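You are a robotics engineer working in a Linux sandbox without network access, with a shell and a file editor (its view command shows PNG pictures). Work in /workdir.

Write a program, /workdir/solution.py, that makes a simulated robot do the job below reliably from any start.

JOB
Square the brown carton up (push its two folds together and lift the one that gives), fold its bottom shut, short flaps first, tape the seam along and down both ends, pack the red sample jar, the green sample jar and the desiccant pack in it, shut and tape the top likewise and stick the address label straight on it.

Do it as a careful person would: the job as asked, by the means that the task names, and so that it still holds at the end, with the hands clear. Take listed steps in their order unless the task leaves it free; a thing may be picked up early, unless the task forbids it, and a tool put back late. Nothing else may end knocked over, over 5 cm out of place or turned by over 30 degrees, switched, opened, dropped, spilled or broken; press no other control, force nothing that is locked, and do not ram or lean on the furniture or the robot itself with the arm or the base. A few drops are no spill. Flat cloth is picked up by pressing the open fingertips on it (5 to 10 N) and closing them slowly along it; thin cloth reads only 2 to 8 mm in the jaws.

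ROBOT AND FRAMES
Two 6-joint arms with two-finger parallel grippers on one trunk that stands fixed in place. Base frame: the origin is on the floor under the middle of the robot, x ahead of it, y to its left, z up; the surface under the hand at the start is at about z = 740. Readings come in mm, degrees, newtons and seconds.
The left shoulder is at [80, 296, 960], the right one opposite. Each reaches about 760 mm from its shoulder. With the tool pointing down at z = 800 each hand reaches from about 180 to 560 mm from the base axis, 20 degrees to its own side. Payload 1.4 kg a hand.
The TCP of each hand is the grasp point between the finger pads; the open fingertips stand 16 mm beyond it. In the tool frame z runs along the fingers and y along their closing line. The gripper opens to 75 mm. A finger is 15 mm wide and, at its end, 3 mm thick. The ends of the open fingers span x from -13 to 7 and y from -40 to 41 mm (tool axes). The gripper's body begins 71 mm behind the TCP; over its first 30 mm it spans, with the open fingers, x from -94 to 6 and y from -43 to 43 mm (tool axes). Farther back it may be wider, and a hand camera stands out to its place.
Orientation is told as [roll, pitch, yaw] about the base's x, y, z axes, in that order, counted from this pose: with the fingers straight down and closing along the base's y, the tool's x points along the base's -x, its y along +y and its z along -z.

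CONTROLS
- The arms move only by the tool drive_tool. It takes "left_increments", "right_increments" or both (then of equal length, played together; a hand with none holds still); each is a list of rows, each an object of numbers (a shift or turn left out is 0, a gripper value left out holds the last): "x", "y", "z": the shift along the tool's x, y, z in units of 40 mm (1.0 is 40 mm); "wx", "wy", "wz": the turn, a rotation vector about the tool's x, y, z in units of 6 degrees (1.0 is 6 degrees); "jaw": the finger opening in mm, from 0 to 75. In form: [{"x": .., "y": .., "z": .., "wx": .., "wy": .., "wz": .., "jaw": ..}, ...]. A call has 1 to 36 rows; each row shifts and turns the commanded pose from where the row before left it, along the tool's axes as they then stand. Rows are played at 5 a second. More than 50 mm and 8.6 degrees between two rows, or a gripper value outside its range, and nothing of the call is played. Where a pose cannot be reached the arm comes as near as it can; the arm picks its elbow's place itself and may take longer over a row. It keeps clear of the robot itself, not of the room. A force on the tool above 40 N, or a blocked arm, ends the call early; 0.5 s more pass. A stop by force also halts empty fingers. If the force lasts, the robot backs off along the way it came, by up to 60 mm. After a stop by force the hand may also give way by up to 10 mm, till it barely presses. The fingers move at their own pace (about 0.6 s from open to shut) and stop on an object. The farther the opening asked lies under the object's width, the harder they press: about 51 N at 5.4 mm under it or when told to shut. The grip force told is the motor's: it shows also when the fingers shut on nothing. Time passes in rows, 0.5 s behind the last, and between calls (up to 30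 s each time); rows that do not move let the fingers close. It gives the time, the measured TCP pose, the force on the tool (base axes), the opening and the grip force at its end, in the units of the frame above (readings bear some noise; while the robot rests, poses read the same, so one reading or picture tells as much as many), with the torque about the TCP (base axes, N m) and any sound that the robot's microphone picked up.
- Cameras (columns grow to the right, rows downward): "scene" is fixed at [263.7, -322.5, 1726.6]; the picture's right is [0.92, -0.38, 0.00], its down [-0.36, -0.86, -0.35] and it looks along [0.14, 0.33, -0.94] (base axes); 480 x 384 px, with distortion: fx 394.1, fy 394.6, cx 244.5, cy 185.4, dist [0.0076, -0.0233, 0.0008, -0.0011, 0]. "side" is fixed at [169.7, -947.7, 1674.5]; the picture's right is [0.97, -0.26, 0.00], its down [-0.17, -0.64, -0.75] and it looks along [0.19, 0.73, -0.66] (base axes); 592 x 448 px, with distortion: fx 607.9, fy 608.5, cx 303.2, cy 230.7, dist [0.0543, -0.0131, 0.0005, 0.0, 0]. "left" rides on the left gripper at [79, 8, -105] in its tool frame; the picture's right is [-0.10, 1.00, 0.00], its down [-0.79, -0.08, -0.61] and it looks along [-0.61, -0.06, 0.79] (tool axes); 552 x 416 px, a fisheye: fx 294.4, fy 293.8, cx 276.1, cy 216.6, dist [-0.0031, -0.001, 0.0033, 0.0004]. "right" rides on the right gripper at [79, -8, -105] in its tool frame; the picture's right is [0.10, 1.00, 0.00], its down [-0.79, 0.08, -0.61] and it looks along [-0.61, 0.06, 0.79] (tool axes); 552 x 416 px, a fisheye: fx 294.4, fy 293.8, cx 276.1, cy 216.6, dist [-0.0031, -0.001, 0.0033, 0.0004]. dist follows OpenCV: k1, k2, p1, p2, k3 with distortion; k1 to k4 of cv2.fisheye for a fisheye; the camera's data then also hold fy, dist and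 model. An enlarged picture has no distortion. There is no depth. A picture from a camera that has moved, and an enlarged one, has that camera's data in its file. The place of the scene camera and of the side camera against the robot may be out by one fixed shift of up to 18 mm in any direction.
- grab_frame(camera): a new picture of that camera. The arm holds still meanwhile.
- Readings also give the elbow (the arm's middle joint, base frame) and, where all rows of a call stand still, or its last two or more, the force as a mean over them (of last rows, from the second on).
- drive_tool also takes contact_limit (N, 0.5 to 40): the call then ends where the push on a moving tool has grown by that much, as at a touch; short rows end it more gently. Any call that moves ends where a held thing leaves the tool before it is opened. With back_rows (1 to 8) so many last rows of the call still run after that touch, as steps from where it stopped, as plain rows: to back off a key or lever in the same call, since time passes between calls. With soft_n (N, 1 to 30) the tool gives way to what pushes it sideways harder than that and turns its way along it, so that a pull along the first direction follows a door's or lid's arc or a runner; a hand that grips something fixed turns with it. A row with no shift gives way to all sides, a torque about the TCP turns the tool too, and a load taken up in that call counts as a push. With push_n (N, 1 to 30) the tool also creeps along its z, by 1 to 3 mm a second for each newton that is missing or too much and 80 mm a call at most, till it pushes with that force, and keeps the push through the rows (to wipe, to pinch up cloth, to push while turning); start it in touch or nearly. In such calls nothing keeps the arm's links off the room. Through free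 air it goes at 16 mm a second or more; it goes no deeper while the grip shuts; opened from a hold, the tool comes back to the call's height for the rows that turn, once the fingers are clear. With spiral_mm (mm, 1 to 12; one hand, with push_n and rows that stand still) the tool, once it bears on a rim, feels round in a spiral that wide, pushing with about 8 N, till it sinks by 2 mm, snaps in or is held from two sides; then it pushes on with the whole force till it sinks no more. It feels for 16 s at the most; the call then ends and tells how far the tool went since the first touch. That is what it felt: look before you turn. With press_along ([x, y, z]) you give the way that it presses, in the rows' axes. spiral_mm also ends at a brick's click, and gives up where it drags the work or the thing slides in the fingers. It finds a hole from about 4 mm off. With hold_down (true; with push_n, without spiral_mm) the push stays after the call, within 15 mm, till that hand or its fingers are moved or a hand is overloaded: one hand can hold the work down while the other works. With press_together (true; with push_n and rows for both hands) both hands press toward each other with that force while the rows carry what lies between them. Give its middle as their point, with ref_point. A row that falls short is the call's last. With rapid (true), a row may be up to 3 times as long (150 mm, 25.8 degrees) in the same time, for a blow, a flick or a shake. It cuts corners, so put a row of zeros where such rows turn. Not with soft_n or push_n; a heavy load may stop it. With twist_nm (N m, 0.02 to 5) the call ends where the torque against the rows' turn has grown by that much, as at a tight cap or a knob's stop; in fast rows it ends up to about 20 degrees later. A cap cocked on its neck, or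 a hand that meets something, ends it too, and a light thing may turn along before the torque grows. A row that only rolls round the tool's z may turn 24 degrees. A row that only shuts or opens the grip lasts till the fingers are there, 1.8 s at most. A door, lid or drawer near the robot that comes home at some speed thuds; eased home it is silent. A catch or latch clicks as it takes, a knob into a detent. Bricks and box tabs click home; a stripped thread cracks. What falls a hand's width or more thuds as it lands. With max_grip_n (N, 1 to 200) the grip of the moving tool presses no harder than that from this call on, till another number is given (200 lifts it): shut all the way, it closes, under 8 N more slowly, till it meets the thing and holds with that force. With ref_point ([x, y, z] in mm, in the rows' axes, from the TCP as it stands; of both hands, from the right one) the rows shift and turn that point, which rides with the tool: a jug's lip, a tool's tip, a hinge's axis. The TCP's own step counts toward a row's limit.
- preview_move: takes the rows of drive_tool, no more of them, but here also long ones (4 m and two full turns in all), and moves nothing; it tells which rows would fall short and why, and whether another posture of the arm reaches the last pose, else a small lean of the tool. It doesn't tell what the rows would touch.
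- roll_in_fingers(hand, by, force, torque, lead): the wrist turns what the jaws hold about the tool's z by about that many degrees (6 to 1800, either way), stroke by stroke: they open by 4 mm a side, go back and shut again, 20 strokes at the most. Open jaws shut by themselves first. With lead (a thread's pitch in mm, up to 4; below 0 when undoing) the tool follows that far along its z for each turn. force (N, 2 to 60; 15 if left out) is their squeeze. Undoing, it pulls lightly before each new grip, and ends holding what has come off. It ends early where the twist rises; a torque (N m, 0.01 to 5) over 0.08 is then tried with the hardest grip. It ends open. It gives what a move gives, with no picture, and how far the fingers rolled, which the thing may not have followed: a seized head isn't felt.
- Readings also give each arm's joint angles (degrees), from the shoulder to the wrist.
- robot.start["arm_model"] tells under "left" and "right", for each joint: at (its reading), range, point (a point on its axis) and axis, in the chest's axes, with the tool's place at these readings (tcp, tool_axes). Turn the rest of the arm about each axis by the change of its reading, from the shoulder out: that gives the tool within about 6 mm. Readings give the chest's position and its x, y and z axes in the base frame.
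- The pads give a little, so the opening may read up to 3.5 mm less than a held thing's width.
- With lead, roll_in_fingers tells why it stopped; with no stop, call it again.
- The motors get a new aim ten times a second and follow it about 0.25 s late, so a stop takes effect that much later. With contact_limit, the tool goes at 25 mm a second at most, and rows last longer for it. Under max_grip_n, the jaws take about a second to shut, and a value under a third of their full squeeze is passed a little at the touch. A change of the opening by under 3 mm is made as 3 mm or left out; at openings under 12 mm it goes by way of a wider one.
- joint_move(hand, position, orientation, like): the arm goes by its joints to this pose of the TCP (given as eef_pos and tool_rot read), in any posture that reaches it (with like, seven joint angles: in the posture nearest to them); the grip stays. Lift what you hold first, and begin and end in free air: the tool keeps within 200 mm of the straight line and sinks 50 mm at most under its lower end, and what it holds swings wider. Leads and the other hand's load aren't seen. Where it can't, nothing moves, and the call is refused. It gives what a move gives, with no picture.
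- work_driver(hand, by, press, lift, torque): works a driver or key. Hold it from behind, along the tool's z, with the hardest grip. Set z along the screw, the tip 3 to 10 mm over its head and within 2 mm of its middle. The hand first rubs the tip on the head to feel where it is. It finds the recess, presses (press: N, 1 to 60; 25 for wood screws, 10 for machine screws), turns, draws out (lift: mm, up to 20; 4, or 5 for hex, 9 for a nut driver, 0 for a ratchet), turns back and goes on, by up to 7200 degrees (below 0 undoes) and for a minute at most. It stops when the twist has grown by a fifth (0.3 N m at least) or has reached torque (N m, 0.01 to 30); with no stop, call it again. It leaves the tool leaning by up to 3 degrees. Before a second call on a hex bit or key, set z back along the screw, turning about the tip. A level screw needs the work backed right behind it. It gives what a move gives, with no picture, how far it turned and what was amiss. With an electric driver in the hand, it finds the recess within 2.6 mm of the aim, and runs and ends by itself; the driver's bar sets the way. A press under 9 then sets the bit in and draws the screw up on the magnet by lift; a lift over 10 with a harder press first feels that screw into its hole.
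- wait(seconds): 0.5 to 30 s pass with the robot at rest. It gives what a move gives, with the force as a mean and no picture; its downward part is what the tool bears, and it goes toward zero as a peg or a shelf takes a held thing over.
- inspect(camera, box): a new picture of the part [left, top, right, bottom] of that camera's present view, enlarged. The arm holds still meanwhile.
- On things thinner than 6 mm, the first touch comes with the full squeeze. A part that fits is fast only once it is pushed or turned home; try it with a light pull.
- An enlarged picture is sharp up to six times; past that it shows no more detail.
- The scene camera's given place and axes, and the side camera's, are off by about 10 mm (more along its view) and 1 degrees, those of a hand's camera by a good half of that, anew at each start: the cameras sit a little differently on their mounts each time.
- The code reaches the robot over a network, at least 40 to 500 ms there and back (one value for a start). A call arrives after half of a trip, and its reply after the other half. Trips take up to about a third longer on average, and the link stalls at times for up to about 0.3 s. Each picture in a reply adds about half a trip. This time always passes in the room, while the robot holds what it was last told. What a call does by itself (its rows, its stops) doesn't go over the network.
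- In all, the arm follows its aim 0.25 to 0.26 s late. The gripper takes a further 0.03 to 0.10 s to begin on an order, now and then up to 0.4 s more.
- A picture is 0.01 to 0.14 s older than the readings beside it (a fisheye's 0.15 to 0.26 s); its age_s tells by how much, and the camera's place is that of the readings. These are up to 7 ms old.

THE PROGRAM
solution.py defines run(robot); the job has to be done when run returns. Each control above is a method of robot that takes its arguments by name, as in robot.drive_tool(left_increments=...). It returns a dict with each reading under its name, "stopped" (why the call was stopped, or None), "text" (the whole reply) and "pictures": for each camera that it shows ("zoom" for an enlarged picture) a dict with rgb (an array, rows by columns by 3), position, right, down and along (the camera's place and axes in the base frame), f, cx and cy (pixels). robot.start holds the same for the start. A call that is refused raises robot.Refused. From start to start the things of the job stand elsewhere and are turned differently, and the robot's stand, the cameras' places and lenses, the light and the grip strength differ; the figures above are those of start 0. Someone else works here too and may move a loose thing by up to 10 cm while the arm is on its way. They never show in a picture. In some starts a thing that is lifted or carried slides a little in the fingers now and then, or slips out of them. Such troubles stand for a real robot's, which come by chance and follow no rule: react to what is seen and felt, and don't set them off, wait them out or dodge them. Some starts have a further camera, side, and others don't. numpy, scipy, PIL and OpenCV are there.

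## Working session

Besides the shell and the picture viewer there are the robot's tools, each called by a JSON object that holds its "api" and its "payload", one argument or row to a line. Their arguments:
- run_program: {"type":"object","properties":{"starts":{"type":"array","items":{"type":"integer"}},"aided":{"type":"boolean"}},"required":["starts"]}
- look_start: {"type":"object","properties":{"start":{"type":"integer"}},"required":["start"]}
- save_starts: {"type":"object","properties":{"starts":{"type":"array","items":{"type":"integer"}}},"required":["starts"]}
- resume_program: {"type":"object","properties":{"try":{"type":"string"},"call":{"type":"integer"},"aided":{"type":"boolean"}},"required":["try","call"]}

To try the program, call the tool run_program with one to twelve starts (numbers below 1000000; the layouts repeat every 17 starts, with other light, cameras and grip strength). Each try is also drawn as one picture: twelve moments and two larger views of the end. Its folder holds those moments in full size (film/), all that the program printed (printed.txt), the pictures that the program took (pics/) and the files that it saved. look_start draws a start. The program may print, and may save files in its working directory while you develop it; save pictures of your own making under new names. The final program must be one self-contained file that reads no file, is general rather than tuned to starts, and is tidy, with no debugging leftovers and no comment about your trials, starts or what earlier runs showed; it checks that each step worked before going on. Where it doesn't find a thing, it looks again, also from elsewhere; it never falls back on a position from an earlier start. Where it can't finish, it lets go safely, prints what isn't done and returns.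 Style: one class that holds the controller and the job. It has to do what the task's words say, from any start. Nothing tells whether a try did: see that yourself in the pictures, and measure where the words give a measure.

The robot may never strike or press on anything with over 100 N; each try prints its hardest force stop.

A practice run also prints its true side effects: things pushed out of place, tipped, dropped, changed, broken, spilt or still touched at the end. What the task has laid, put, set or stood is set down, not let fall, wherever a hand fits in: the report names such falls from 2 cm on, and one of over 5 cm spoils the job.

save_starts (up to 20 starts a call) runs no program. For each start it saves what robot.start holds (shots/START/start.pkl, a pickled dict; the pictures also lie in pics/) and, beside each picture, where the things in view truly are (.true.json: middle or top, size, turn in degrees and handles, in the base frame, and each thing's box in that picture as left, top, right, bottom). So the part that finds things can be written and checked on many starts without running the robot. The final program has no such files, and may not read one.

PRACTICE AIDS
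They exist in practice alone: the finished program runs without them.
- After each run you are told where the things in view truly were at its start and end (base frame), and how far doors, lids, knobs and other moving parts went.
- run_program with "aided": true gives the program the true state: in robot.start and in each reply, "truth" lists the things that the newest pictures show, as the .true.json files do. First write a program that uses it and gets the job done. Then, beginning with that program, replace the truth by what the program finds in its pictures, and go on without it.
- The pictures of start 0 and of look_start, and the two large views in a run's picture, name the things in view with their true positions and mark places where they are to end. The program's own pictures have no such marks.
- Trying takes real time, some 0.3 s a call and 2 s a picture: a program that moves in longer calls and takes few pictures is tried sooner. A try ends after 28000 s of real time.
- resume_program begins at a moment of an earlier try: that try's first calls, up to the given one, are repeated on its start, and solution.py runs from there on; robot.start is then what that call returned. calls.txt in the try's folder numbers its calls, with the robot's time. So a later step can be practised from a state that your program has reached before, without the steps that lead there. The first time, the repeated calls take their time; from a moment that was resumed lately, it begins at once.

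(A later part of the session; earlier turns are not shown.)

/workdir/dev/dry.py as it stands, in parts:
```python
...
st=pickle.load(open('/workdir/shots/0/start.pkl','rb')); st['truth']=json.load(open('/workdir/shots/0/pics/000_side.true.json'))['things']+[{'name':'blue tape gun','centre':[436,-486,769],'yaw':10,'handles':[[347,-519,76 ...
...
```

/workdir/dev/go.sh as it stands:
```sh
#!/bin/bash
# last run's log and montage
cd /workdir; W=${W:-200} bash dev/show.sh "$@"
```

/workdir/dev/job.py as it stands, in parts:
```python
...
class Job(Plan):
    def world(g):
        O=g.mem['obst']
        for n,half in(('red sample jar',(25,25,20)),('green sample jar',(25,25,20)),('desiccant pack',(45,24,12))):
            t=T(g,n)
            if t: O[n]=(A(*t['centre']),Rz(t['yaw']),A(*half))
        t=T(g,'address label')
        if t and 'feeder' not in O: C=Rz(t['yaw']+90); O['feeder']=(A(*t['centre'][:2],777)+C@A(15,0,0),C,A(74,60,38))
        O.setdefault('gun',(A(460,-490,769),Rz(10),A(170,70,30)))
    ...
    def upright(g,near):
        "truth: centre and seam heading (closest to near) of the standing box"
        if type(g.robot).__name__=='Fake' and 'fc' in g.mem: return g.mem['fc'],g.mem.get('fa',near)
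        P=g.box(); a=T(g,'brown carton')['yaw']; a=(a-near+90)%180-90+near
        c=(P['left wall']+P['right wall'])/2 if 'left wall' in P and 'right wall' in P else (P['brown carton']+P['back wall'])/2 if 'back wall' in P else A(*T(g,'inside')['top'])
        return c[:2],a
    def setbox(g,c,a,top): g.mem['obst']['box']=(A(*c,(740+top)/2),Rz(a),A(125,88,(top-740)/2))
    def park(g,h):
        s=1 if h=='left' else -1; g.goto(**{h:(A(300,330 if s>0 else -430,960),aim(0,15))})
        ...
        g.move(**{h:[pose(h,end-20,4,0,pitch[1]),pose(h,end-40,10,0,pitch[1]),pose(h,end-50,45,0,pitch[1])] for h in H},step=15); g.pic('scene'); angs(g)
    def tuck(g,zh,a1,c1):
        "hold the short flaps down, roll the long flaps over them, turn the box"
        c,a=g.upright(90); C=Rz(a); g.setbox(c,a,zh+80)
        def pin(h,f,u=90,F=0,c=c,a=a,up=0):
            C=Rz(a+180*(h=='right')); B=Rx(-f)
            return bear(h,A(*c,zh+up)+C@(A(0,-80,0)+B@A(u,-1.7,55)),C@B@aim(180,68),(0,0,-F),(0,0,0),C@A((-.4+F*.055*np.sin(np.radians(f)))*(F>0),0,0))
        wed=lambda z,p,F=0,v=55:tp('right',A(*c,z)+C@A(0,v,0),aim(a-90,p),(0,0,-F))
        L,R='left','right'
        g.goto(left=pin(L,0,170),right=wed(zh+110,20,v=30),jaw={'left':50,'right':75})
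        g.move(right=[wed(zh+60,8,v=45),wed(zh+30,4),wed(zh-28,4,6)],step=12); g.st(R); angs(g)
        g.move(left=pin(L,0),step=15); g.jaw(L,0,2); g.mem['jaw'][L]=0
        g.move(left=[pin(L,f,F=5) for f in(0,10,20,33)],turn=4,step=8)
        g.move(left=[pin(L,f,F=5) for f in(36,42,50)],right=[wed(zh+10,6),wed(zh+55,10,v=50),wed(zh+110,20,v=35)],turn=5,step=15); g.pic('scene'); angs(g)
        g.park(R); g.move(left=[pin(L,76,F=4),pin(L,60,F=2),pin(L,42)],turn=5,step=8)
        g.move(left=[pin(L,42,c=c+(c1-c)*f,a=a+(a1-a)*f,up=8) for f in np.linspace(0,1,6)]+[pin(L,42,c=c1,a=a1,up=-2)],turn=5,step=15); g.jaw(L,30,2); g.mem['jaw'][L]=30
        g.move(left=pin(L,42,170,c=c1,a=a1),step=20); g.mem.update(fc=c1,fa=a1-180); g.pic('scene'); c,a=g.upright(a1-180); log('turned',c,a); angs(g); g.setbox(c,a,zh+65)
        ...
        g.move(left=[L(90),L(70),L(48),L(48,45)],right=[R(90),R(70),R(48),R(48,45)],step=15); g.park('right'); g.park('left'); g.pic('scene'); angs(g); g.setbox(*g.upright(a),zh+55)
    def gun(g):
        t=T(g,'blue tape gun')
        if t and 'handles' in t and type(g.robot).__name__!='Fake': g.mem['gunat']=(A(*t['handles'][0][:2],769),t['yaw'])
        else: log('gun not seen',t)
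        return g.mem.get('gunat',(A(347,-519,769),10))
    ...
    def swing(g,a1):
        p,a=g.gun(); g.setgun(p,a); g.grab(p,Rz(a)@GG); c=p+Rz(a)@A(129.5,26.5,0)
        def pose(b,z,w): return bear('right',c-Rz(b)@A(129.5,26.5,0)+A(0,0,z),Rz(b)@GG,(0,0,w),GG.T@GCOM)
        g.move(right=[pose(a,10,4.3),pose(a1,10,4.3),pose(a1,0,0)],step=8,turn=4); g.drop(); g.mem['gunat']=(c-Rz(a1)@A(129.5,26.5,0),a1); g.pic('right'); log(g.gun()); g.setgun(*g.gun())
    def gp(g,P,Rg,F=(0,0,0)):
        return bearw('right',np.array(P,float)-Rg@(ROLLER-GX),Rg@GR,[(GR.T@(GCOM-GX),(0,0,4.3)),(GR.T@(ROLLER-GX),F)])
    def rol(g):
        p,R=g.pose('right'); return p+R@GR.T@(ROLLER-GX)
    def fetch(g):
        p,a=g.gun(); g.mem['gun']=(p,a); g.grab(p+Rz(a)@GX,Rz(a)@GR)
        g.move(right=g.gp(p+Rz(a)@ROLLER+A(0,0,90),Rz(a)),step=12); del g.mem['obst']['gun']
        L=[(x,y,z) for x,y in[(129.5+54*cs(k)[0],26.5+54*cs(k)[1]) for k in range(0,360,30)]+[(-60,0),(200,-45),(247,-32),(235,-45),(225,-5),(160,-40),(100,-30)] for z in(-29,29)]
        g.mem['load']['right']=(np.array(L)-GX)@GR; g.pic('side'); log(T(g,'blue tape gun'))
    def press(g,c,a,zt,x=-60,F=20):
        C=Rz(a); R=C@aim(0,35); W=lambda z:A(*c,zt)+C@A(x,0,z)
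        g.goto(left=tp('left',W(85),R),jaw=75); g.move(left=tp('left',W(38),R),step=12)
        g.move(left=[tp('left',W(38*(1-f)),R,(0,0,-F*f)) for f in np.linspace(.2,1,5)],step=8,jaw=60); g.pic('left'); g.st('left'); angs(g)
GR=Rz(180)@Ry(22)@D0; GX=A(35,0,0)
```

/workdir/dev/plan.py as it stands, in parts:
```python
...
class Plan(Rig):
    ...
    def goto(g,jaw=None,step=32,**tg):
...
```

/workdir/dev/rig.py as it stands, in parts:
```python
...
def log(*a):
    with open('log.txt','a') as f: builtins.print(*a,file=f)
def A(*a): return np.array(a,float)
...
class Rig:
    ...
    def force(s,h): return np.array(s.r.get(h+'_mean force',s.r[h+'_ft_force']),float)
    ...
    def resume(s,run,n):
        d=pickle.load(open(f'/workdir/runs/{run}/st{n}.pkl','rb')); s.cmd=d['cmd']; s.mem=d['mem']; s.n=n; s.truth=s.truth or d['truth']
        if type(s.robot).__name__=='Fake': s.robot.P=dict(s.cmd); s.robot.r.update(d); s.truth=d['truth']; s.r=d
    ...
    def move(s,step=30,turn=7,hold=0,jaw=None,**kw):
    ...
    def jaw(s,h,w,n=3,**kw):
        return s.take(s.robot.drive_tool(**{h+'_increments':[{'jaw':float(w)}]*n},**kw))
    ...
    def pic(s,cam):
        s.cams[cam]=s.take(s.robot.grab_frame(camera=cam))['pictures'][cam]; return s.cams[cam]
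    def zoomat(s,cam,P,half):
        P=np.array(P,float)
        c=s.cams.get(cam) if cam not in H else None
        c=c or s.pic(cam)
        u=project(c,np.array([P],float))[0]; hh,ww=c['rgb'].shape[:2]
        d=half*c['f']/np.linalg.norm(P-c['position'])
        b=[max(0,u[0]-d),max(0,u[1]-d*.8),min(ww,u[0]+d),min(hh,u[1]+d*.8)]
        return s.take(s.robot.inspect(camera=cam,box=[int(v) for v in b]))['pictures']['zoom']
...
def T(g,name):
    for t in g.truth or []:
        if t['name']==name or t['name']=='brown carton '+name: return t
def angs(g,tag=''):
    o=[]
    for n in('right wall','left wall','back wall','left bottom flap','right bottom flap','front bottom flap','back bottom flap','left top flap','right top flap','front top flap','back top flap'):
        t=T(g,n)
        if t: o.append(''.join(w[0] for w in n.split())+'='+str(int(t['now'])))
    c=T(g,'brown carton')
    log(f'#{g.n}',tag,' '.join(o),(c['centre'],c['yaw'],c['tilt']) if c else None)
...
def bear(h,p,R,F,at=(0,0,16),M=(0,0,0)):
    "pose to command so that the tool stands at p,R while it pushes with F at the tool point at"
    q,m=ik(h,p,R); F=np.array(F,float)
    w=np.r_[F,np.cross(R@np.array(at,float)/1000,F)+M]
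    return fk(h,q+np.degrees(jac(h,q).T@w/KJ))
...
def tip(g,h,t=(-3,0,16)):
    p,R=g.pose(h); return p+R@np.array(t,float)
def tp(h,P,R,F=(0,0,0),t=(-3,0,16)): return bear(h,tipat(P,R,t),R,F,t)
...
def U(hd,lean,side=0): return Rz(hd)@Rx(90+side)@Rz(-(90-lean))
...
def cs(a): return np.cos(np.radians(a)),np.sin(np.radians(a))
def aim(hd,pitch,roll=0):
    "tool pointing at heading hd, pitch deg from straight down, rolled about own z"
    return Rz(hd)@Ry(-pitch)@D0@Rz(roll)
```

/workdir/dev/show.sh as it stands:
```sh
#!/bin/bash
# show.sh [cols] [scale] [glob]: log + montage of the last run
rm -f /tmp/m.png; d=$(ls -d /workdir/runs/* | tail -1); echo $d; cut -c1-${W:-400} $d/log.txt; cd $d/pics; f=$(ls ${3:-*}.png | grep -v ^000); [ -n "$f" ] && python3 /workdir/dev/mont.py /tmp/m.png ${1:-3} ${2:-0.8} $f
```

```bash
cd /workdir; cat > /tmp/t.py <<'E'
import sys; sys.path.insert(0,'/workdir/dev')
from job import *
for zh in(922,844):
  for c in(A(430,-105),A(460,-130)):
    for a in(100,108,116,124):
      o=[]; C=Rz(a)
      for s,ps in((1,(62,70,78)),(-1,(45,52,60))):
       for pitch in ps:
        def pose(f,u=92,a=a):
            C=Rz(a); B=Rx(s*f); return A(*c,zh)+C@(A(0,s*80,0)+B@A(u,s*1.7,55)),C@B@aim(180,pitch)
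        o.append(int(min(ik('left',*pose(*k))[1] for k in([(76,170)] if s>0 else [(42,92,140),(42,170,140)])+[(0,170),(0,),(42,),(78,)])))
      sh=[[int(min(ik(h,A(*c,zh+z)+C@A(s*u,0,0),aim(a+180*(s>0)+sk,p))[1] for u,z in((165,70),(120,62),(55,0),(65,-35)))) for sk,p in K] for h,s,K in(('left',1,((0,55),(0,40))),('right',-1,((0,55),(-20,55),(-35,55),(-35,40))))]
      wd=[int(ik('right',A(*c,zh+z)+C@A(0,-25,0),aim(a-90,p))[1]) for z,p in((-10,0),(60,8),(110,20))]
      print(zh,c,a,'near',o[:3],'far',o[3:],'short',sh,'wedge',wd)
E
python3 /tmp/t.py
```

```text
922 [ 430. -105.] 100 near [5, 3, 8] far [22, 19, 15] short [[44, 39], [-25, 9, 35, 26]] wedge [2, -1, 8]
922 [ 430. -105.] 108 near [6, 11, 17] far [23, 19, 15] short [[52, 46], [-45, -6, 22, 16]] wedge [1, -1, 9]
922 [ 430. -105.] 116 near [15, 21, 8] far [27, 21, 15] short [[52, 51], [-48, -34, 6, 4]] wedge [1, -1, 9]
922 [ 430. -105.] 124 near [24, 12, 2] far [32, 25, 18] short [[48, 55], [-79, -38, -15, -13]] wedge [1, -1, 9]
922 [ 460. -130.] 100 near [4, 5, 11] far [10, 23, 20] short [[45, 37], [-42, 0, 29, 20]] wedge [-9, -11, 4]
922 [ 460. -130.] 108 near [8, 14, 21] far [28, 24, 20] short [[53, 45], [-46, -23, 13, 8]] wedge [-9, -10, 4]
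922 [ 460. -130.] 116 near [17, 24, 13] far [31, 26, 20] short [[60, 51], [-79, -35, -7, -9]] wedge [-9, -10, 4]
922 [ 460. -130.] 124 near [27, 16, 7] far [36, 29, 22] short [[56, 54], [-110, -69, -28, -27]] wedge [-9, -11, 4]
844 [ 430. -105.] 100 near [5, 3, 8] far [5, 1, -1] short [[44, 56], [-7, 25, 35, 43]] wedge [20, 20, 29]
844 [ 430. -105.] 108 near [6, 11, 0] far [6, 1, -3] short [[47, 61], [-24, 10, 33, 33]] wedge [20, 20, 30]
844 [ 430. -105.] 116 near [15, 2, -11] far [10, 4, -2] short [[40, 55], [-41, -6, 23, 23]] wedge [19, 20, 30]
844 [ 430. -105.] 124 near [3, -9, -21] far [16, 8, 0] short [[35, 52], [-55, -30, 6, 10]] wedge [19, 20, 30]
844 [ 460. -130.] 100 near [4, 5, 11] far [12, 8, 5] short [[45, 54], [-19, 17, 34, 37]] wedge [15, 16, 27]
844 [ 460. -130.] 108 near [8, 14, 6] far [13, 9, 4] short [[53, 62], [-38, 0, 30, 26]] wedge [14, 16, 28]
844 [ 460. -130.] 116 near [17, 8, -3] far [17, 11, 5] short [[48, 65], [-55, -27, 13, 14]] wedge [14, 16, 28]
844 [ 460. -130.] 124 near [10, -1, -11] far [22, 15, 7] short [[44, 61], [-87, -43, -14, -3]] wedge [14, 16, 27]
```

```bash
cd /workdir; cat > /tmp/t.py <<'E'
import sys; sys.path.insert(0,'/workdir/dev')
from job import *
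for zh in(922,844):
  for c in(A(430,-105),A(470,-105),A(430,-160),A(470,-160)):
    for a in(85,92,99,106):
      o=[]; C=Rz(a)
      for s,ps in((-1,(64,70,78)),(1,(60,70,80,88))):
       for pitch in ps:
        def pose(f,u=92,a=a):
            C=Rz(a); B=Rx(s*f); return A(*c,zh)+C@(A(0,s*80,0)+B@A(u,s*1.7,55)),C@B@aim(180,pitch)
        o.append(int(min(ik('left',*pose(*k))[1] for k in([(70,160)] if s<0 else [(40,92,140),(40,160,140)])+[(0,160),(0,),(42,),(56,),(72,)])))
      sh=[max(int(min(ik(h,A(*c,zh+z)+C@A(s*u,0,0),aim(a+180*(s>0)+sk,p))[1] for u,z in((165,70),(120,62),(55,0),(65,-35)))) for sk,p in K) for h,s,K in(('right',-1,((0,55),(-15,55),(-25,55))),)]
      wd=[int(ik('right',A(*c,zh+z)+C@A(0,55,0),aim(a-90,p))[1]) for z,p in((-10,4),(60,8),(110,20))]
      print(zh,c,a,'far',o[:3],'near',o[3:],'short',sh,'wedge',min(wd))
E
python3 /tmp/t.py
```

```text
922 [ 430. -105.] 85 far [24, 19, 11] near [-45, -8, 4, 6] short [36] wedge 12
922 [ 430. -105.] 92 far [25, 22, 15] near [-10, 5, 11, 14] short [32] wedge 13
922 [ 430. -105.] 99 far [22, 19, 15] near [7, 11, 17, 14] short [20] wedge 13
922 [ 430. -105.] 106 far [19, 15, 10] near [12, 19, 17, 12] short [7] wedge 14
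922 [ 470. -105.] 85 far [-13, -3, 11] near [-79, -37, 3, 5] short [37] wedge 7
922 [ 470. -105.] 92 far [27, 22, 15] near [-34, 4, 10, 14] short [31] wedge 8
922 [ 470. -105.] 99 far [26, 23, 20] near [7, 10, 18, 16] short [18] wedge 9
922 [ 470. -105.] 106 far [22, 19, 15] near [10, 17, 22, 16] short [1] wedge 9
922 [ 430. -160.] 85 far [14, 22, 15] near [-48, 4, 10, 15] short [28] wedge 15
922 [ 430. -160.] 92 far [27, 25, 21] near [7, 10, 18, 18] short [17] wedge 15
922 [ 430. -160.] 99 far [24, 21, 16] near [10, 17, 26, 18] short [6] wedge 16
922 [ 430. -160.] 106 far [22, 18, 13] near [17, 26, 25, 16] short [-7] wedge 16
922 [ 470. -160.] 85 far [-21, -4, 14] near [-90, -4, 8, 13] short [30] wedge 11
922 [ 470. -160.] 92 far [14, 25, 20] near [-21, 8, 16, 19] short [17] wedge 12
922 [ 470. -160.] 99 far [28, 25, 21] near [9, 15, 24, 19] short [3] wedge 12
922 [ 470. -160.] 106 far [25, 21, 17] near [15, 23, 31, 19] short [-15] wedge 12
844 [ 430. -105.] 85 far [13, 12, 11] near [-37, 2, 0, -15] short [36] wedge 29
844 [ 430. -105.] 92 far [6, 5, 3] near [2, 5, 0, -15] short [34] wedge 30
844 [ 430. -105.] 99 far [0, -2, -5] near [7, 11, 0, -15] short [33] wedge 31
844 [ 430. -105.] 106 far [-5, -9, -12] near [12, 16, 0, -15] short [24] wedge 31
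844 [ 470. -105.] 85 far [11, 19, 11] near [-76, -32, 3, -10] short [37] wedge 25
844 [ 470. -105.] 92 far [13, 13, 11] near [-28, 4, 4, -10] short [34] wedge 26
844 [ 470. -105.] 99 far [6, 5, 2] near [7, 10, 4, -10] short [33] wedge 27
844 [ 470. -105.] 106 far [1, -1, -4] near [10, 17, 4, -10] short [19] wedge 27
844 [ 430. -160.] 85 far [16, 15, 14] near [-42, 4, 8, -4] short [33] wedge 32
844 [ 430. -160.] 92 far [9, 7, 5] near [7, 10, 8, -4] short [31] wedge 33
844 [ 430. -160.] 99 far [4, 1, -1] near [10, 17, 8, -4] short [21] wedge 33
844 [ 430. -160.] 106 far [0, -2, -7] near [17, 25, 8, -4] short [10] wedge 33
844 [ 470. -160.] 85 far [0, 15, 14] near [-85, 2, 8, -1] short [34] wedge 29
844 [ 470. -160.] 92 far [16, 14, 12] near [-13, 8, 11, -1] short [33] wedge 29
844 [ 470. -160.] 99 far [10, 8, 5] near [9, 15, 11, -1] short [20] wedge 30
844 [ 470. -160.] 106 far [6, 3, 0] near [15, 23, 11, -1] short [5] wedge 30
```

```bash
cd /workdir; python3 - <<'E'
s=open('dev/job.py').read()
a=s.index("    def tuck(g"); b=s.index("    def gun(g")
s=s[:a]+'''    def pin(g,c,a,zh,s,f,u=92,F=0,pitch=68,up=0):
        "left hand on the long flap of side s, at the end that a points to"
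        C=Rz(a); B=Rx(s*f)
        return bear('left',A(*c,zh+up)+C@(A(0,s*80,0)+B@A(u,s*1.7,55)),C@B@aim(180,pitch),(0,0,-F),(0,0,0),C@A(s*(.5-F*.055*np.sin(np.radians(f)))*(F>0),0,0))
    def grip(g,h,w,n=2): g.jaw(h,w,n); g.mem['jaw'][h]=w
    def tuck(g,zh,a1,c1):
        "hold the short flaps down, roll the long flaps over them, turn the box"
        c,a=g.upright(90); C=Rz(a); g.setbox(c,a,zh+80); L,R='left','right'
        pin=lambda f,**k:g.pin(c,a,zh,-1,f,**k)
        wed=lambda z,p,F=0,v=55:tp('right',A(*c,z)+C@A(0,v,0),aim(a-90,p),(0,0,-F))
        g.goto(left=pin(0,u=170),right=wed(zh+110,20,v=30),jaw={'left':50,'right':75})
        g.move(right=[wed(zh+60,8,v=45),wed(zh+30,4),wed(zh-28,4,6)],step=12); angs(g)
        g.move(left=pin(0),step=15); g.grip(L,0)
        g.move(left=[pin(f,F=5) for f in(0,10,20,33)],turn=4,step=8)
        g.move(left=[pin(f,F=5) for f in(36,42,50)],right=[wed(zh+10,6),wed(zh+55,10,v=50),wed(zh+110,20,v=35)],turn=5,step=15)
        g.park(R); g.move(left=[pin(76,F=4),pin(60,F=2),pin(40)],turn=5,step=8)
        g.move(left=[g.pin(c+(c1-c)*f,a+(a1-a)*f,zh,-1,40,up=8) for f in np.linspace(0,1,6)]+[g.pin(c1,a1,zh,-1,40,up=-2)],turn=5,step=15)
        g.mem.update(fc=c1,fa=a1); g.pic('scene'); angs(g)
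    def second(g,zh,a):
        c,a=g.upright(a); C=Rz(a); g.setbox(c,a,zh+70); L,R='left','right'; c1,a1=g.mem['fc'],g.mem['fa']
        def top(f,off=4,F=0): return tp(R,A(*c,zh)+C@(A(-45,-80,0)+Rx(-f)@A(0,-off,55)),Rz(20)@Ry(-22)@Rz(60)@D0,C@Rx(-f+6)@A(0,F,0))
        g.move(left=[g.pin(c1,a1,zh,-1,f,F=4) for f in(45,62)],turn=5,step=8)
        g.goto(right=top(62,62),jaw=0); g.move(right=[top(60),top(60,F=4)],step=12); g.pic('side'); angs(g)
        g.grip(L,24); g.move(left=g.pin(c1,a1,zh,-1,62,u=165),step=20); angs(g)
        g.move(right=[top(f,F=F) for f,F in((70,7),(80,9),(90,11))],step=8); g.pic('side'); angs(g); log(C.T@(tip(g,R)-A(*c,zh)))
        c,a=g.upright(a); pin=lambda f,**k:g.pin(c,a,zh,1,f,pitch=50,**k); g.setbox(c,a,zh+70)
        g.goto(left=pin(0,u=175,up=20),jaw=50); g.move(left=pin(0),step=15); g.grip(L,0); g.st(L)
        g.move(left=[pin(f,F=4) for f in(0,20,40,60,78)],turn=5,step=8); g.pic('side'); angs(g)
        g.move(left=[pin(60,F=2),pin(40)],right=[top(70,F=2),top(48,40)],turn=5,step=12); g.grip(L,30); g.move(left=pin(40,u=170,up=15),step=20)
        g.park(R); g.pic('scene'); angs(g); g.setbox(*g.upright(a),zh+60)
'''+s[b:]
a=s.index("    def press(g"); b=s.index("GR=Rz(180)")
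s=s[:a]+'''    def press(g,c,a,zt,x=-75,F=17):
        C=Rz(a); R=C@aim(0,32); W=lambda z,y=0:A(*c,zt)+C@A(x,y,z)
        g.goto(left=tp('left',W(100,-4),R),jaw=75); g.move(left=tp('left',W(50,-4),R),step=12); g.pic('left'); log(C.T@(tip(g,'left')-W(0)))
        g.move(left=[tp('left',W(50*(1-f),-4*(1-f)),R,(0,0,-F*f)) for f in np.linspace(.2,1,5)],step=10); angs(g)
        g.move(left=[tp('left',W(0),R,(0,0,-k)) for k in(F+5,F+5,F)],step=10,jaw=45); g.pic('left'); g.st('left'); log(C.T@(tip(g,'left')-W(0))); angs(g)
'''+s[b:]
open('dev/job.py','w').write(s)
E
cat > solution.py <<'E'
import sys; sys.path.insert(0,'/workdir/dev')
from job import *
def run(robot):
    g=Job(robot); g.resume('029_start0',88); g.world(); g.mem.update(fc=A(412,-101),fa=83)
    g.tuck(922,140,A(440,-115)); g.second(922,140)
    g.mem['fa']=-40; c,a=g.upright(-40); g.press(c,a,925.4)
    g.swing(32); g.fetch(); c,a=g.upright(-40)
    g.goto(right=g.gp(A(*c,935)+Rz(a)@A(165,0,0),U(a,8))); g.pic('side'); g.st('right'); log(T(g,'blue tape gun'),g.rol()); g.pic('left'); angs(g)
E
python3 dev/dry.py; grep -i -E "coll|turn by|UNRE|ROUTE" /tmp/dry/log.txt
```

```text
calls 50 margins {'left': np.float64(19.671086590287103), 'right': np.float64(8.925820089046056)}
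goal in collision right {'table': 219.0, 'red sample jar': 376.0, 'green sample jar': 320.0, 'desiccant pack': 405.0, 'feeder': 275.0, 'gun': 278.0, 'box': -3.0, 'arm': 94.0, 'trunk': 99.0}
```

{"api": "resume_program", "payload": {
  "try": "029_start0",
  "call": 88,
  "aided": true
}}

```text
start 0: the program ran to its end; ended at 258 s after 50 calls; force stops 0; side effects: parcel back bottom is still touched; parcel front bottom is still touched; parcel gun is still touched; picture: runs/037_start0/film.png
truly, at the start (base frame, mm): brown carton middle [412.0, -70.0, 742.0], turned -90.0 degrees; red sample jar middle [300.0, 237.0, 760.0], turned 121.0 degrees; brown carton inside top [367.0, -70.0, 823.0], turned -90.0 degrees; green sample jar middle [424.0, 189.0, 760.0], turned -6.0 degrees; desiccant pack middle [430.0, 304.0, 752.0], turned -174.0 degrees; address label middle [527.0, 190.0, 815.0], turned -90.0 degrees; brown carton left bottom flap middle [325.0, -35.0, 748.0], turned to 0.0 degrees (shut 90.0, open 0.0); brown carton front bottom flap middle [321.0, -70.0, 742.0], turned to 0.0 degrees (shut 90.0, open 0.0); brown carton left wall middle [412.0, -35.0, 748.0], turned to 2.0 degrees (shut 90.0, open 0.0); brown carton back bottom flap middle [321.0, -230.0, 751.0], turned to 0.0 degrees (shut 90.0, open 0.0); brown carton right bottom flap middle [324.0, -265.0, 745.0], turned to -0.0 degrees (shut 90.0, open 0.0); brown carton back wall middle [412.0, -230.0, 751.0], turned to 178.0 degrees (shut 90.0, open 0.0); brown carton left top flap middle [499.0, -35.0, 748.0], turned to 0.0 degrees (shut 90.0, open 0.0); brown carton front top flap middle [503.0, -70.0, 742.0], turned to 0.0 degrees (shut 90.0, open 0.0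); brown carton right wall middle [412.0, -265.0, 745.0], turned to 2.0 degrees (shut 90.0, open 0.0); brown carton back top flap middle [503.0, -230.0, 751.0], turned to 0.0 degrees (shut 90.0, open 0.0)
truly, at the end (base frame, mm): brown carton middle [470.0, -61.0, 871.0], turned 142.0 degrees; red sample jar middle [300.0, 237.0, 760.0], turned 121.0 degrees; brown carton inside top [420.0, -125.0, 916.0], turned 142.0 degrees; green sample jar middle [424.0, 189.0, 760.0], turned -6.0 degrees; desiccant pack middle [430.0, 304.0, 752.0], turned -174.0 degrees; address label middle [527.0, 190.0, 815.0], turned -90.0 degrees; brown carton right bottom flap middle [357.0, -78.0, 918.0], turned to 90.0 degrees (shut 90.0, open 0.0); blue tape gun middle [572.0, -242.0, 1091.0], turned -63.0 degrees; brown carton right wall middle [326.0, -52.0, 871.0], turned to 88.1 degrees (shut 90.0, open 0.0); brown carton back bottom flap middle [391.0, -155.0, 922.0], turned to 90.3 degrees (shut 90.0, open 0.0); brown carton front bottom flap middle [445.0, -93.0, 922.0], turned to 90.3 degrees (shut 90.0, open 0.0); brown carton back wall middle [366.0, -187.0, 871.0], turned to 91.9 degrees (shut 90.0, open 0.0); brown carton right top flap middle [326.0, -52.0, 784.0], turned to 0.0 degrees (shut 90.0, open 0.0); brown carton left bottom flap middle [479.0, -170.0, 918.0], turned to 90.0 degrees (shut 90.0, open 0.0); brown carton back top flap middle [366.0, -187.0, 780.0], turned to 0.0 degrees (shut 90.0, open 0.0); brown carton left wall middle [510.0, -196.0, 871.0], turned to 88.1 degrees (shut 90.0, open 0.0)
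truly, parts that move: brown carton left bottom flap turns from 90 (shut) to 0 (open) degrees: 0 at the start, 0 to 116.1 on the way, 90 at the end; brown carton front bottom flap turns from 90 (shut) to 0 (open) degrees: 0 at the start, -2.2 to 90.3 on the way, 90.3 at the end; brown carton left wall turns from 90 (shut) to 0 (open) degrees: 2 at the start, 2 to 88.3 on the way, 88.1 at the end; brown carton back bottom flap turns from 90 (shut) to 0 (open) degrees: 0 at the start, -1.4 to 90.3 on the way, 90.3 at the end; brown carton right bottom flap turns from 90 (shut) to 0 (open) degrees: -0 at the start, -0 to 93.9 on the way, 90 at the end; brown carton back wall turns from 90 (shut) to 0 (open) degrees: 178 at the start, 91.7 to 178 on the way, 91.9 at the end; brown carton left top flap turns from 90 (shut) to 0 (open) degrees: 0 at the start, 0 to 0 on the way, 0 at the end; brown carton front top flap turns from 90 (shut) to 0 (open) degrees: 0 at the start, -1.6 to 1.4 on the way, 1.4 at the end
```

```bash
cd /workdir; bash dev/go.sh 4 0.65
```

```text
/workdir/runs/037_start0
#91  rw=87 lw=87 bw=92 lbf=115 rbf=93 fbf=-1 bbf=-1 ltf=0 rtf=0 btf=0 ([491.0, -113.0, 871.0], 83.0, 90)
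#99  rw=87 lw=87 bw=92 lbf=88 rbf=82 fbf=35 bbf=-1 rtf=0 ftf=0 btf=1 ([489.0, -55.0, 885.0], 141.0, 93)
goal in collision right {'table': 220.0, 'red sample jar': 374.0, 'green sample jar': 320.0, 'desiccant pack': 405.0, 'feeder': 276.0, 'gun': 279.0, 'box': -3.0, 'arm': 90.0, 'trunk': 100.0}
#103  rw=87 lw=87 bw=92 lbf=89 rbf=86 fbf=62 bbf=-1 ltf=0 rtf=0 ftf=0 ([483.0, -53.0, 871.0], 141.0, 90)
#105  rw=87 lw=87 bw=92 lbf=89 rbf=87 fbf=64 bbf=-1 ltf=0 rtf=0 ftf=-1 ([475.0, -56.0, 871.0], 140.0, 90)
#107  rw=87 lw=87 bw=92 lbf=90 rbf=90 fbf=90 bbf=-1 ltf=0 rtf=0 ftf=-1 ([468.0, -65.0, 871.0], 139.0, 90)
[-39.4 -11.8   3.4]
#110  t=194.7 l p=[ 286.4 -122.1  977.5] e=[-2.1  3.7  0.5] er=[ 0.5 -0.1 -1. ] F=[ 0.1  0.9 -0. ] w=2.8 
#112  rw=87 lw=87 bw=92 lbf=90 rbf=90 fbf=90 bbf=75 ltf=0 rtf=0 ftf=-1 ([467.0, -68.0, 871.0], 141.0, 89)
#117  rw=88 bw=91 lbf=88 rbf=88 fbf=53 bbf=37 rtf=0 ftf=0 btf=0 ([468.0, -63.0, 871.0], 142.0, 90)
[ 0.9 -3.4 53.1]
#121  rw=88 lw=88 bw=91 lbf=90 rbf=90 fbf=90 bbf=89 rtf=0 ftf=1 btf=0 ([470.0, -61.0, 871.0], 142.0, 90)
#123  t=223.1 l p=[342.8 -71.7 936.9] e=[ 36.7 -49.9  70.5] er=[-14.6 -10.8   0.3] F=[-2.6  1.3 16.2] w=46.1 
[-6.1 -2.4 -0.8]
#123  rw=88 lw=88 bw=91 lbf=90 rbf=90 fbf=90 bbf=90 rtf=0 ftf=1 btf=0 ([470.0, -61.0, 871.0], 142.0, 90)
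gun not seen None
#125  t=227.8 r p=[ 349.1 -521.1  772.6] e=[ 2.1 -2.1  3.6] er=[-0.8 -0.5  0.2] F=[-0.3  0.1  0.9] w=62.3 
#126  t=229.5 r p=[ 351.6 -522.7  773.3] e=[ 4.6 -3.7  4.3] er=[-1.2 -1.  -0. ] F=[ 0.8 -1.   1.9] w=21.8 
(array([ 380., -556.,  769.]), 36.0)
#132  t=245.0 r p=[ 412.1 -535.3  773.9] e=[3.8 0.1 4.9] er=[-0.4 -0.8  0.2] F=[-0.2  0.4  1.9] w=61.8 
#133  t=246.7 r p=[ 414.  -537.8  773.3] e=[ 5.7 -2.4  4.3] er=[-1.  -1.4 -0.1] F=[-0.  -0.4  2. ] w=21.8 
{'name': 'blue tape gun', 'centre': [433.0, -476.0, 845.0], 'size': [307.0, 125.0, 58.0], 'yaw': 39.0, 'tilt': 2, 'foot_top_z': [813.0, 878.0], 'handles': [[371.0, -548.0, 846.0]]}
#136 OFF after transit t=257.4 r p=[ 549.3 -227.7 1144.7] e=[ -6.5  -1.8 -27. ] er=[ 0.7  6.6 -1.4] F=[ 0.2  0.2 -2.6] w=21.8 
#137  t=257.4 r p=[ 549.3 -227.7 1144.7] e=[ -6.5  -1.8 -27. ] er=[ 0.7  6.6 -1.4] F=[ 0.2  0.2 -2.6] w=21.8 
{'name': 'blue tape gun', 'centre': [572.0, -242.0, 1091.0], 'size': [307.0, 125.0, 58.0], 'yaw': -63.0, 'tilt': 86, 'foot_top_z': [928.0, 1254.0], 'handles': [[551.0, -217.0, 1180.0]]} [ 548.8 -223.6
#138  rw=88 bw=91 lbf=90 rbf=90 fbf=90 bbf=90 rtf=0 ftf=1 btf=0 ([470.0, -61.0, 871.0], 142.0, 90)
```

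View /tmp/m.png

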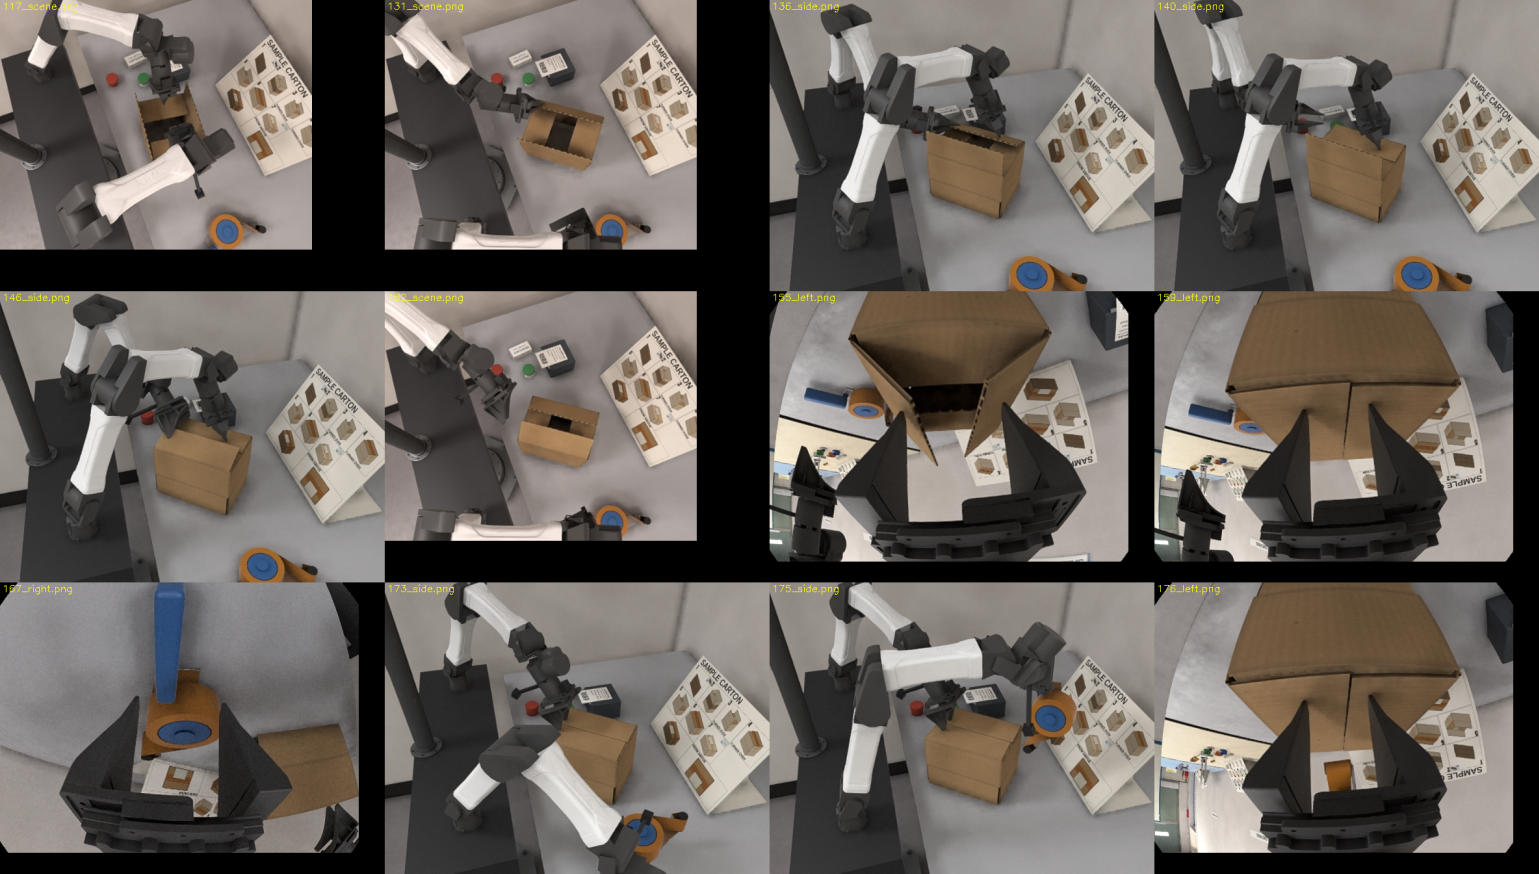

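```bash
cd /workdir
cat > solution.py <<'E'
import sys; sys.path.insert(0,'/workdir/dev')
from job import *
def run(robot):
    g=Job(robot); g.resume('037_start0',138); g.world(); g.mem.update(fc=A(418,-124),fa=-38)
    c,a,zt=A(418,-124),-38,925.4; C=Rz(a); W=lambda *p:A(*c,zt)+C@A(*p); b=A(0,6,14)
    def P(x,z,lean,F=(0,0,0)): return g.gp(W(x,0,z)+C@b,U(a,lean),C@A(*F))
    def see(x,z):
        log(C.T@(g.rol()-W(0,0,0)),g.force('right'),T(g,'blue tape gun')); g.zoomat('side',W(x,0,z),110); log([t for t in g.truth if 'tape' in t['name'] and 'gun' not in t['name']]); angs(g)
    g.move(right=P(155,-60,8),step=12); g.pic('side'); see(130,-50)
    g.move(right=[P(131,-60,8),P(131,-60,8,(-6,0,0))],step=6,hold=2); see(130,-50)
    g.move(right=P(131,-5,8,(-6,0,3)),step=6); see(130,-30)
    g.move(right=[P(118.4+12*cs(k)[0],12*cs(k)[1],8+k/9,(-6*cs(k)[0]-3*cs(k)[1],0,-6*cs(k)[1]+3*cs(k)[0])) for k in(0,30,60,90)],step=6); see(120,-10)
    g.move(right=P(70,12,20,(-3,0,-6)),step=6); see(110,-10); g.pic('left'); g.pic('scene')
E
python3 dev/dry.py; grep -i -E "coll|turn by|UNRE|ROUTE" /tmp/dry/log.txt
```

```text
calls 13 margins {'left': 99, 'right': np.float64(33.97274015678928)}
```

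{"api": "resume_program", "payload": {
  "try": "037_start0",
  "call": 138,
  "aided": true
}}

```text
start 0: the program ran to its end; ended at 274 s after 13 calls; force stops 0; side effects: parcel back bottom is still touched; parcel front bottom is still touched; parcel gun is still touched; picture: runs/038_start0/film.png
truly, at the start (base frame, mm): brown carton middle [412.0, -70.0, 742.0], turned -90.0 degrees; red sample jar middle [300.0, 237.0, 760.0], turned 121.0 degrees; brown carton inside top [367.0, -70.0, 823.0], turned -90.0 degrees; green sample jar middle [424.0, 189.0, 760.0], turned -6.0 degrees; desiccant pack middle [430.0, 304.0, 752.0], turned -174.0 degrees; address label middle [527.0, 190.0, 815.0], turned -90.0 degrees; brown carton left bottom flap middle [325.0, -35.0, 748.0], turned to 0.0 degrees (shut 90.0, open 0.0); brown carton front bottom flap middle [321.0, -70.0, 742.0], turned to 0.0 degrees (shut 90.0, open 0.0); brown carton left wall middle [412.0, -35.0, 748.0], turned to 2.0 degrees (shut 90.0, open 0.0); brown carton back bottom flap middle [321.0, -230.0, 751.0], turned to 0.0 degrees (shut 90.0, open 0.0); brown carton right bottom flap middle [324.0, -265.0, 745.0], turned to -0.0 degrees (shut 90.0, open 0.0); brown carton back wall middle [412.0, -230.0, 751.0], turned to 178.0 degrees (shut 90.0, open 0.0); brown carton left top flap middle [499.0, -35.0, 748.0], turned to 0.0 degrees (shut 90.0, open 0.0); brown carton front top flap middle [503.0, -70.0, 742.0], turned to 0.0 degrees (shut 90.0, open 0.0); brown carton right wall middle [412.0, -265.0, 745.0], turned to 2.0 degrees (shut 90.0, open 0.0); brown carton back top flap middle [503.0, -230.0, 751.0], turned to 0.0 degrees (shut 90.0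, open 0.0)
truly, at the end (base frame, mm): brown carton middle [470.0, -60.0, 871.0], turned 142.0 degrees; red sample jar middle [300.0, 237.0, 760.0], turned 121.0 degrees; brown carton inside top [420.0, -125.0, 916.0], turned 142.0 degrees; green sample jar middle [424.0, 189.0, 760.0], turned -6.0 degrees; desiccant pack middle [430.0, 304.0, 752.0], turned -174.0 degrees; address label middle [527.0, 190.0, 815.0], turned -90.0 degrees; brown carton right bottom flap middle [357.0, -78.0, 918.0], turned to 90.0 degrees (shut 90.0, open 0.0); blue tape gun middle [456.0, -146.0, 1085.0], turned -62.0 degrees; brown carton right wall middle [326.0, -52.0, 871.0], turned to 88.1 degrees (shut 90.0, open 0.0); brown carton back bottom flap middle [391.0, -154.0, 922.0], turned to 90.3 degrees (shut 90.0, open 0.0); brown carton front bottom flap middle [445.0, -93.0, 922.0], turned to 90.3 degrees (shut 90.0, open 0.0); brown carton back wall middle [366.0, -187.0, 871.0], turned to 91.9 degrees (shut 90.0, open 0.0); brown carton right top flap middle [326.0, -52.0, 784.0], turned to 0.0 degrees (shut 90.0, open 0.0); brown carton left bottom flap middle [479.0, -169.0, 918.0], turned to 90.0 degrees (shut 90.0, open 0.0); brown carton back top flap middle [366.0, -187.0, 780.0], turned to -0.0 degrees (shut 90.0, open 0.0); brown carton left wall middle [510.0, -195.0, 871.0], turned to 88.1 degrees (shut 90.0, open 0.0)
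truly, parts that move: brown carton left bottom flap turns from 90 (shut) to 0 (open) degrees: 0 at the start, 0 to 116.1 on the way, 90 at the end; brown carton front bottom flap turns from 90 (shut) to 0 (open) degrees: 0 at the start, -2.2 to 90.3 on the way, 90.3 at the end; brown carton left wall turns from 90 (shut) to 0 (open) degrees: 2 at the start, 2 to 88.3 on the way, 88.1 at the end; brown carton back bottom flap turns from 90 (shut) to 0 (open) degrees: 0 at the start, -1.4 to 90.3 on the way, 90.3 at the end; brown carton right bottom flap turns from 90 (shut) to 0 (open) degrees: -0 at the start, -0 to 93.9 on the way, 90 at the end; brown carton back wall turns from 90 (shut) to 0 (open) degrees: 178 at the start, 91.7 to 178 on the way, 91.9 at the end; brown carton left top flap turns from 90 (shut) to 0 (open) degrees: 0 at the start, 0 to 0 on the way, 0 at the end; brown carton front top flap turns from 90 (shut) to 0 (open) degrees: 0 at the start, -1.6 to 1.4 on the way, 1.4 at the end
```

```bash
cd /workdir; W=260 bash dev/go.sh 3 0.8
```

```text
/workdir/runs/038_start0
[154.1   7.3 -51.1] [ 6.  -1.5 -2.2] {'name': 'blue tape gun', 'centre': [570.0, -231.0, 1025.0], 'size': [307.0, 125.0, 58.0], 'yaw': -71.0, 'tilt': 85, 'foot_top_z': [862.0, 1187.0], 'handles': [[551.0, -205.0, 1114.0]]}
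[]
#141  rw=88 lw=88 bw=91 lbf=90 rbf=90 fbf=90 bbf=90 rtf=0 btf=0 ([470.0, -61.0, 871.0], 142.0, 90)
[120.9   6.1 -49.2] [ 8.  -3.9 -2.6] {'name': 'blue tape gun', 'centre': [549.0, -216.0, 1027.0], 'size': [307.0, 125.0, 58.0], 'yaw': -71.0, 'tilt': 85, 'foot_top_z': [865.0, 1190.0], 'handles': [[530.0, -191.0, 1117.0]]}
[]
#143  rw=88 lw=88 bw=91 lbf=90 rbf=90 fbf=90 bbf=90 rtf=0 btf=0 ([470.0, -61.0, 871.0], 142.0, 90)
[35.5  4.6 14. ] [ 0.7  0.1 -4.7] {'name': 'blue tape gun', 'centre': [506.0, -178.0, 1080.0], 'size': [307.0, 125.0, 58.0], 'yaw': -167.0, 'tilt': 86, 'foot_top_z': [921.0, 1240.0], 'handles': [[501.0, -166.0, 1175.0]]}
[]
#145  rw=88 bw=91 lbf=90 rbf=90 fbf=90 bbf=90 rtf=0 ftf=1 btf=0 ([470.0, -60.0, 871.0], 142.0, 90)
[36.3 -2.6  5.4] [ 4.5 -1.1  5.1] {'name': 'blue tape gun', 'centre': [481.0, -166.0, 1082.0], 'size': [307.0, 125.0, 58.0], 'yaw': -81.0, 'tilt': 83, 'foot_top_z': [920.0, 1243.0], 'handles': [[464.0, -141.0, 1172.0]]}
[]
#147  rw=88 bw=91 lbf=90 rbf=90 fbf=90 bbf=90 rtf=0 ftf=1 btf=0 ([470.0, -60.0, 871.0], 142.0, 90)
[23.7 -0.1  6.5] [ 3.9 -0.3  4.7] {'name': 'blue tape gun', 'centre': [456.0, -146.0, 1085.0], 'size': [307.0, 125.0, 58.0], 'yaw': -62.0, 'tilt': 83, 'foot_top_z': [919.0, 1252.0], 'handles': [[429.0, -113.0, 1171.0]]}
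[]
#149  rw=88 bw=91 lbf=90 rbf=90 fbf=90 bbf=90 rtf=0 ftf=1 btf=0 ([470.0, -60.0, 871.0], 142.0, 90)
```

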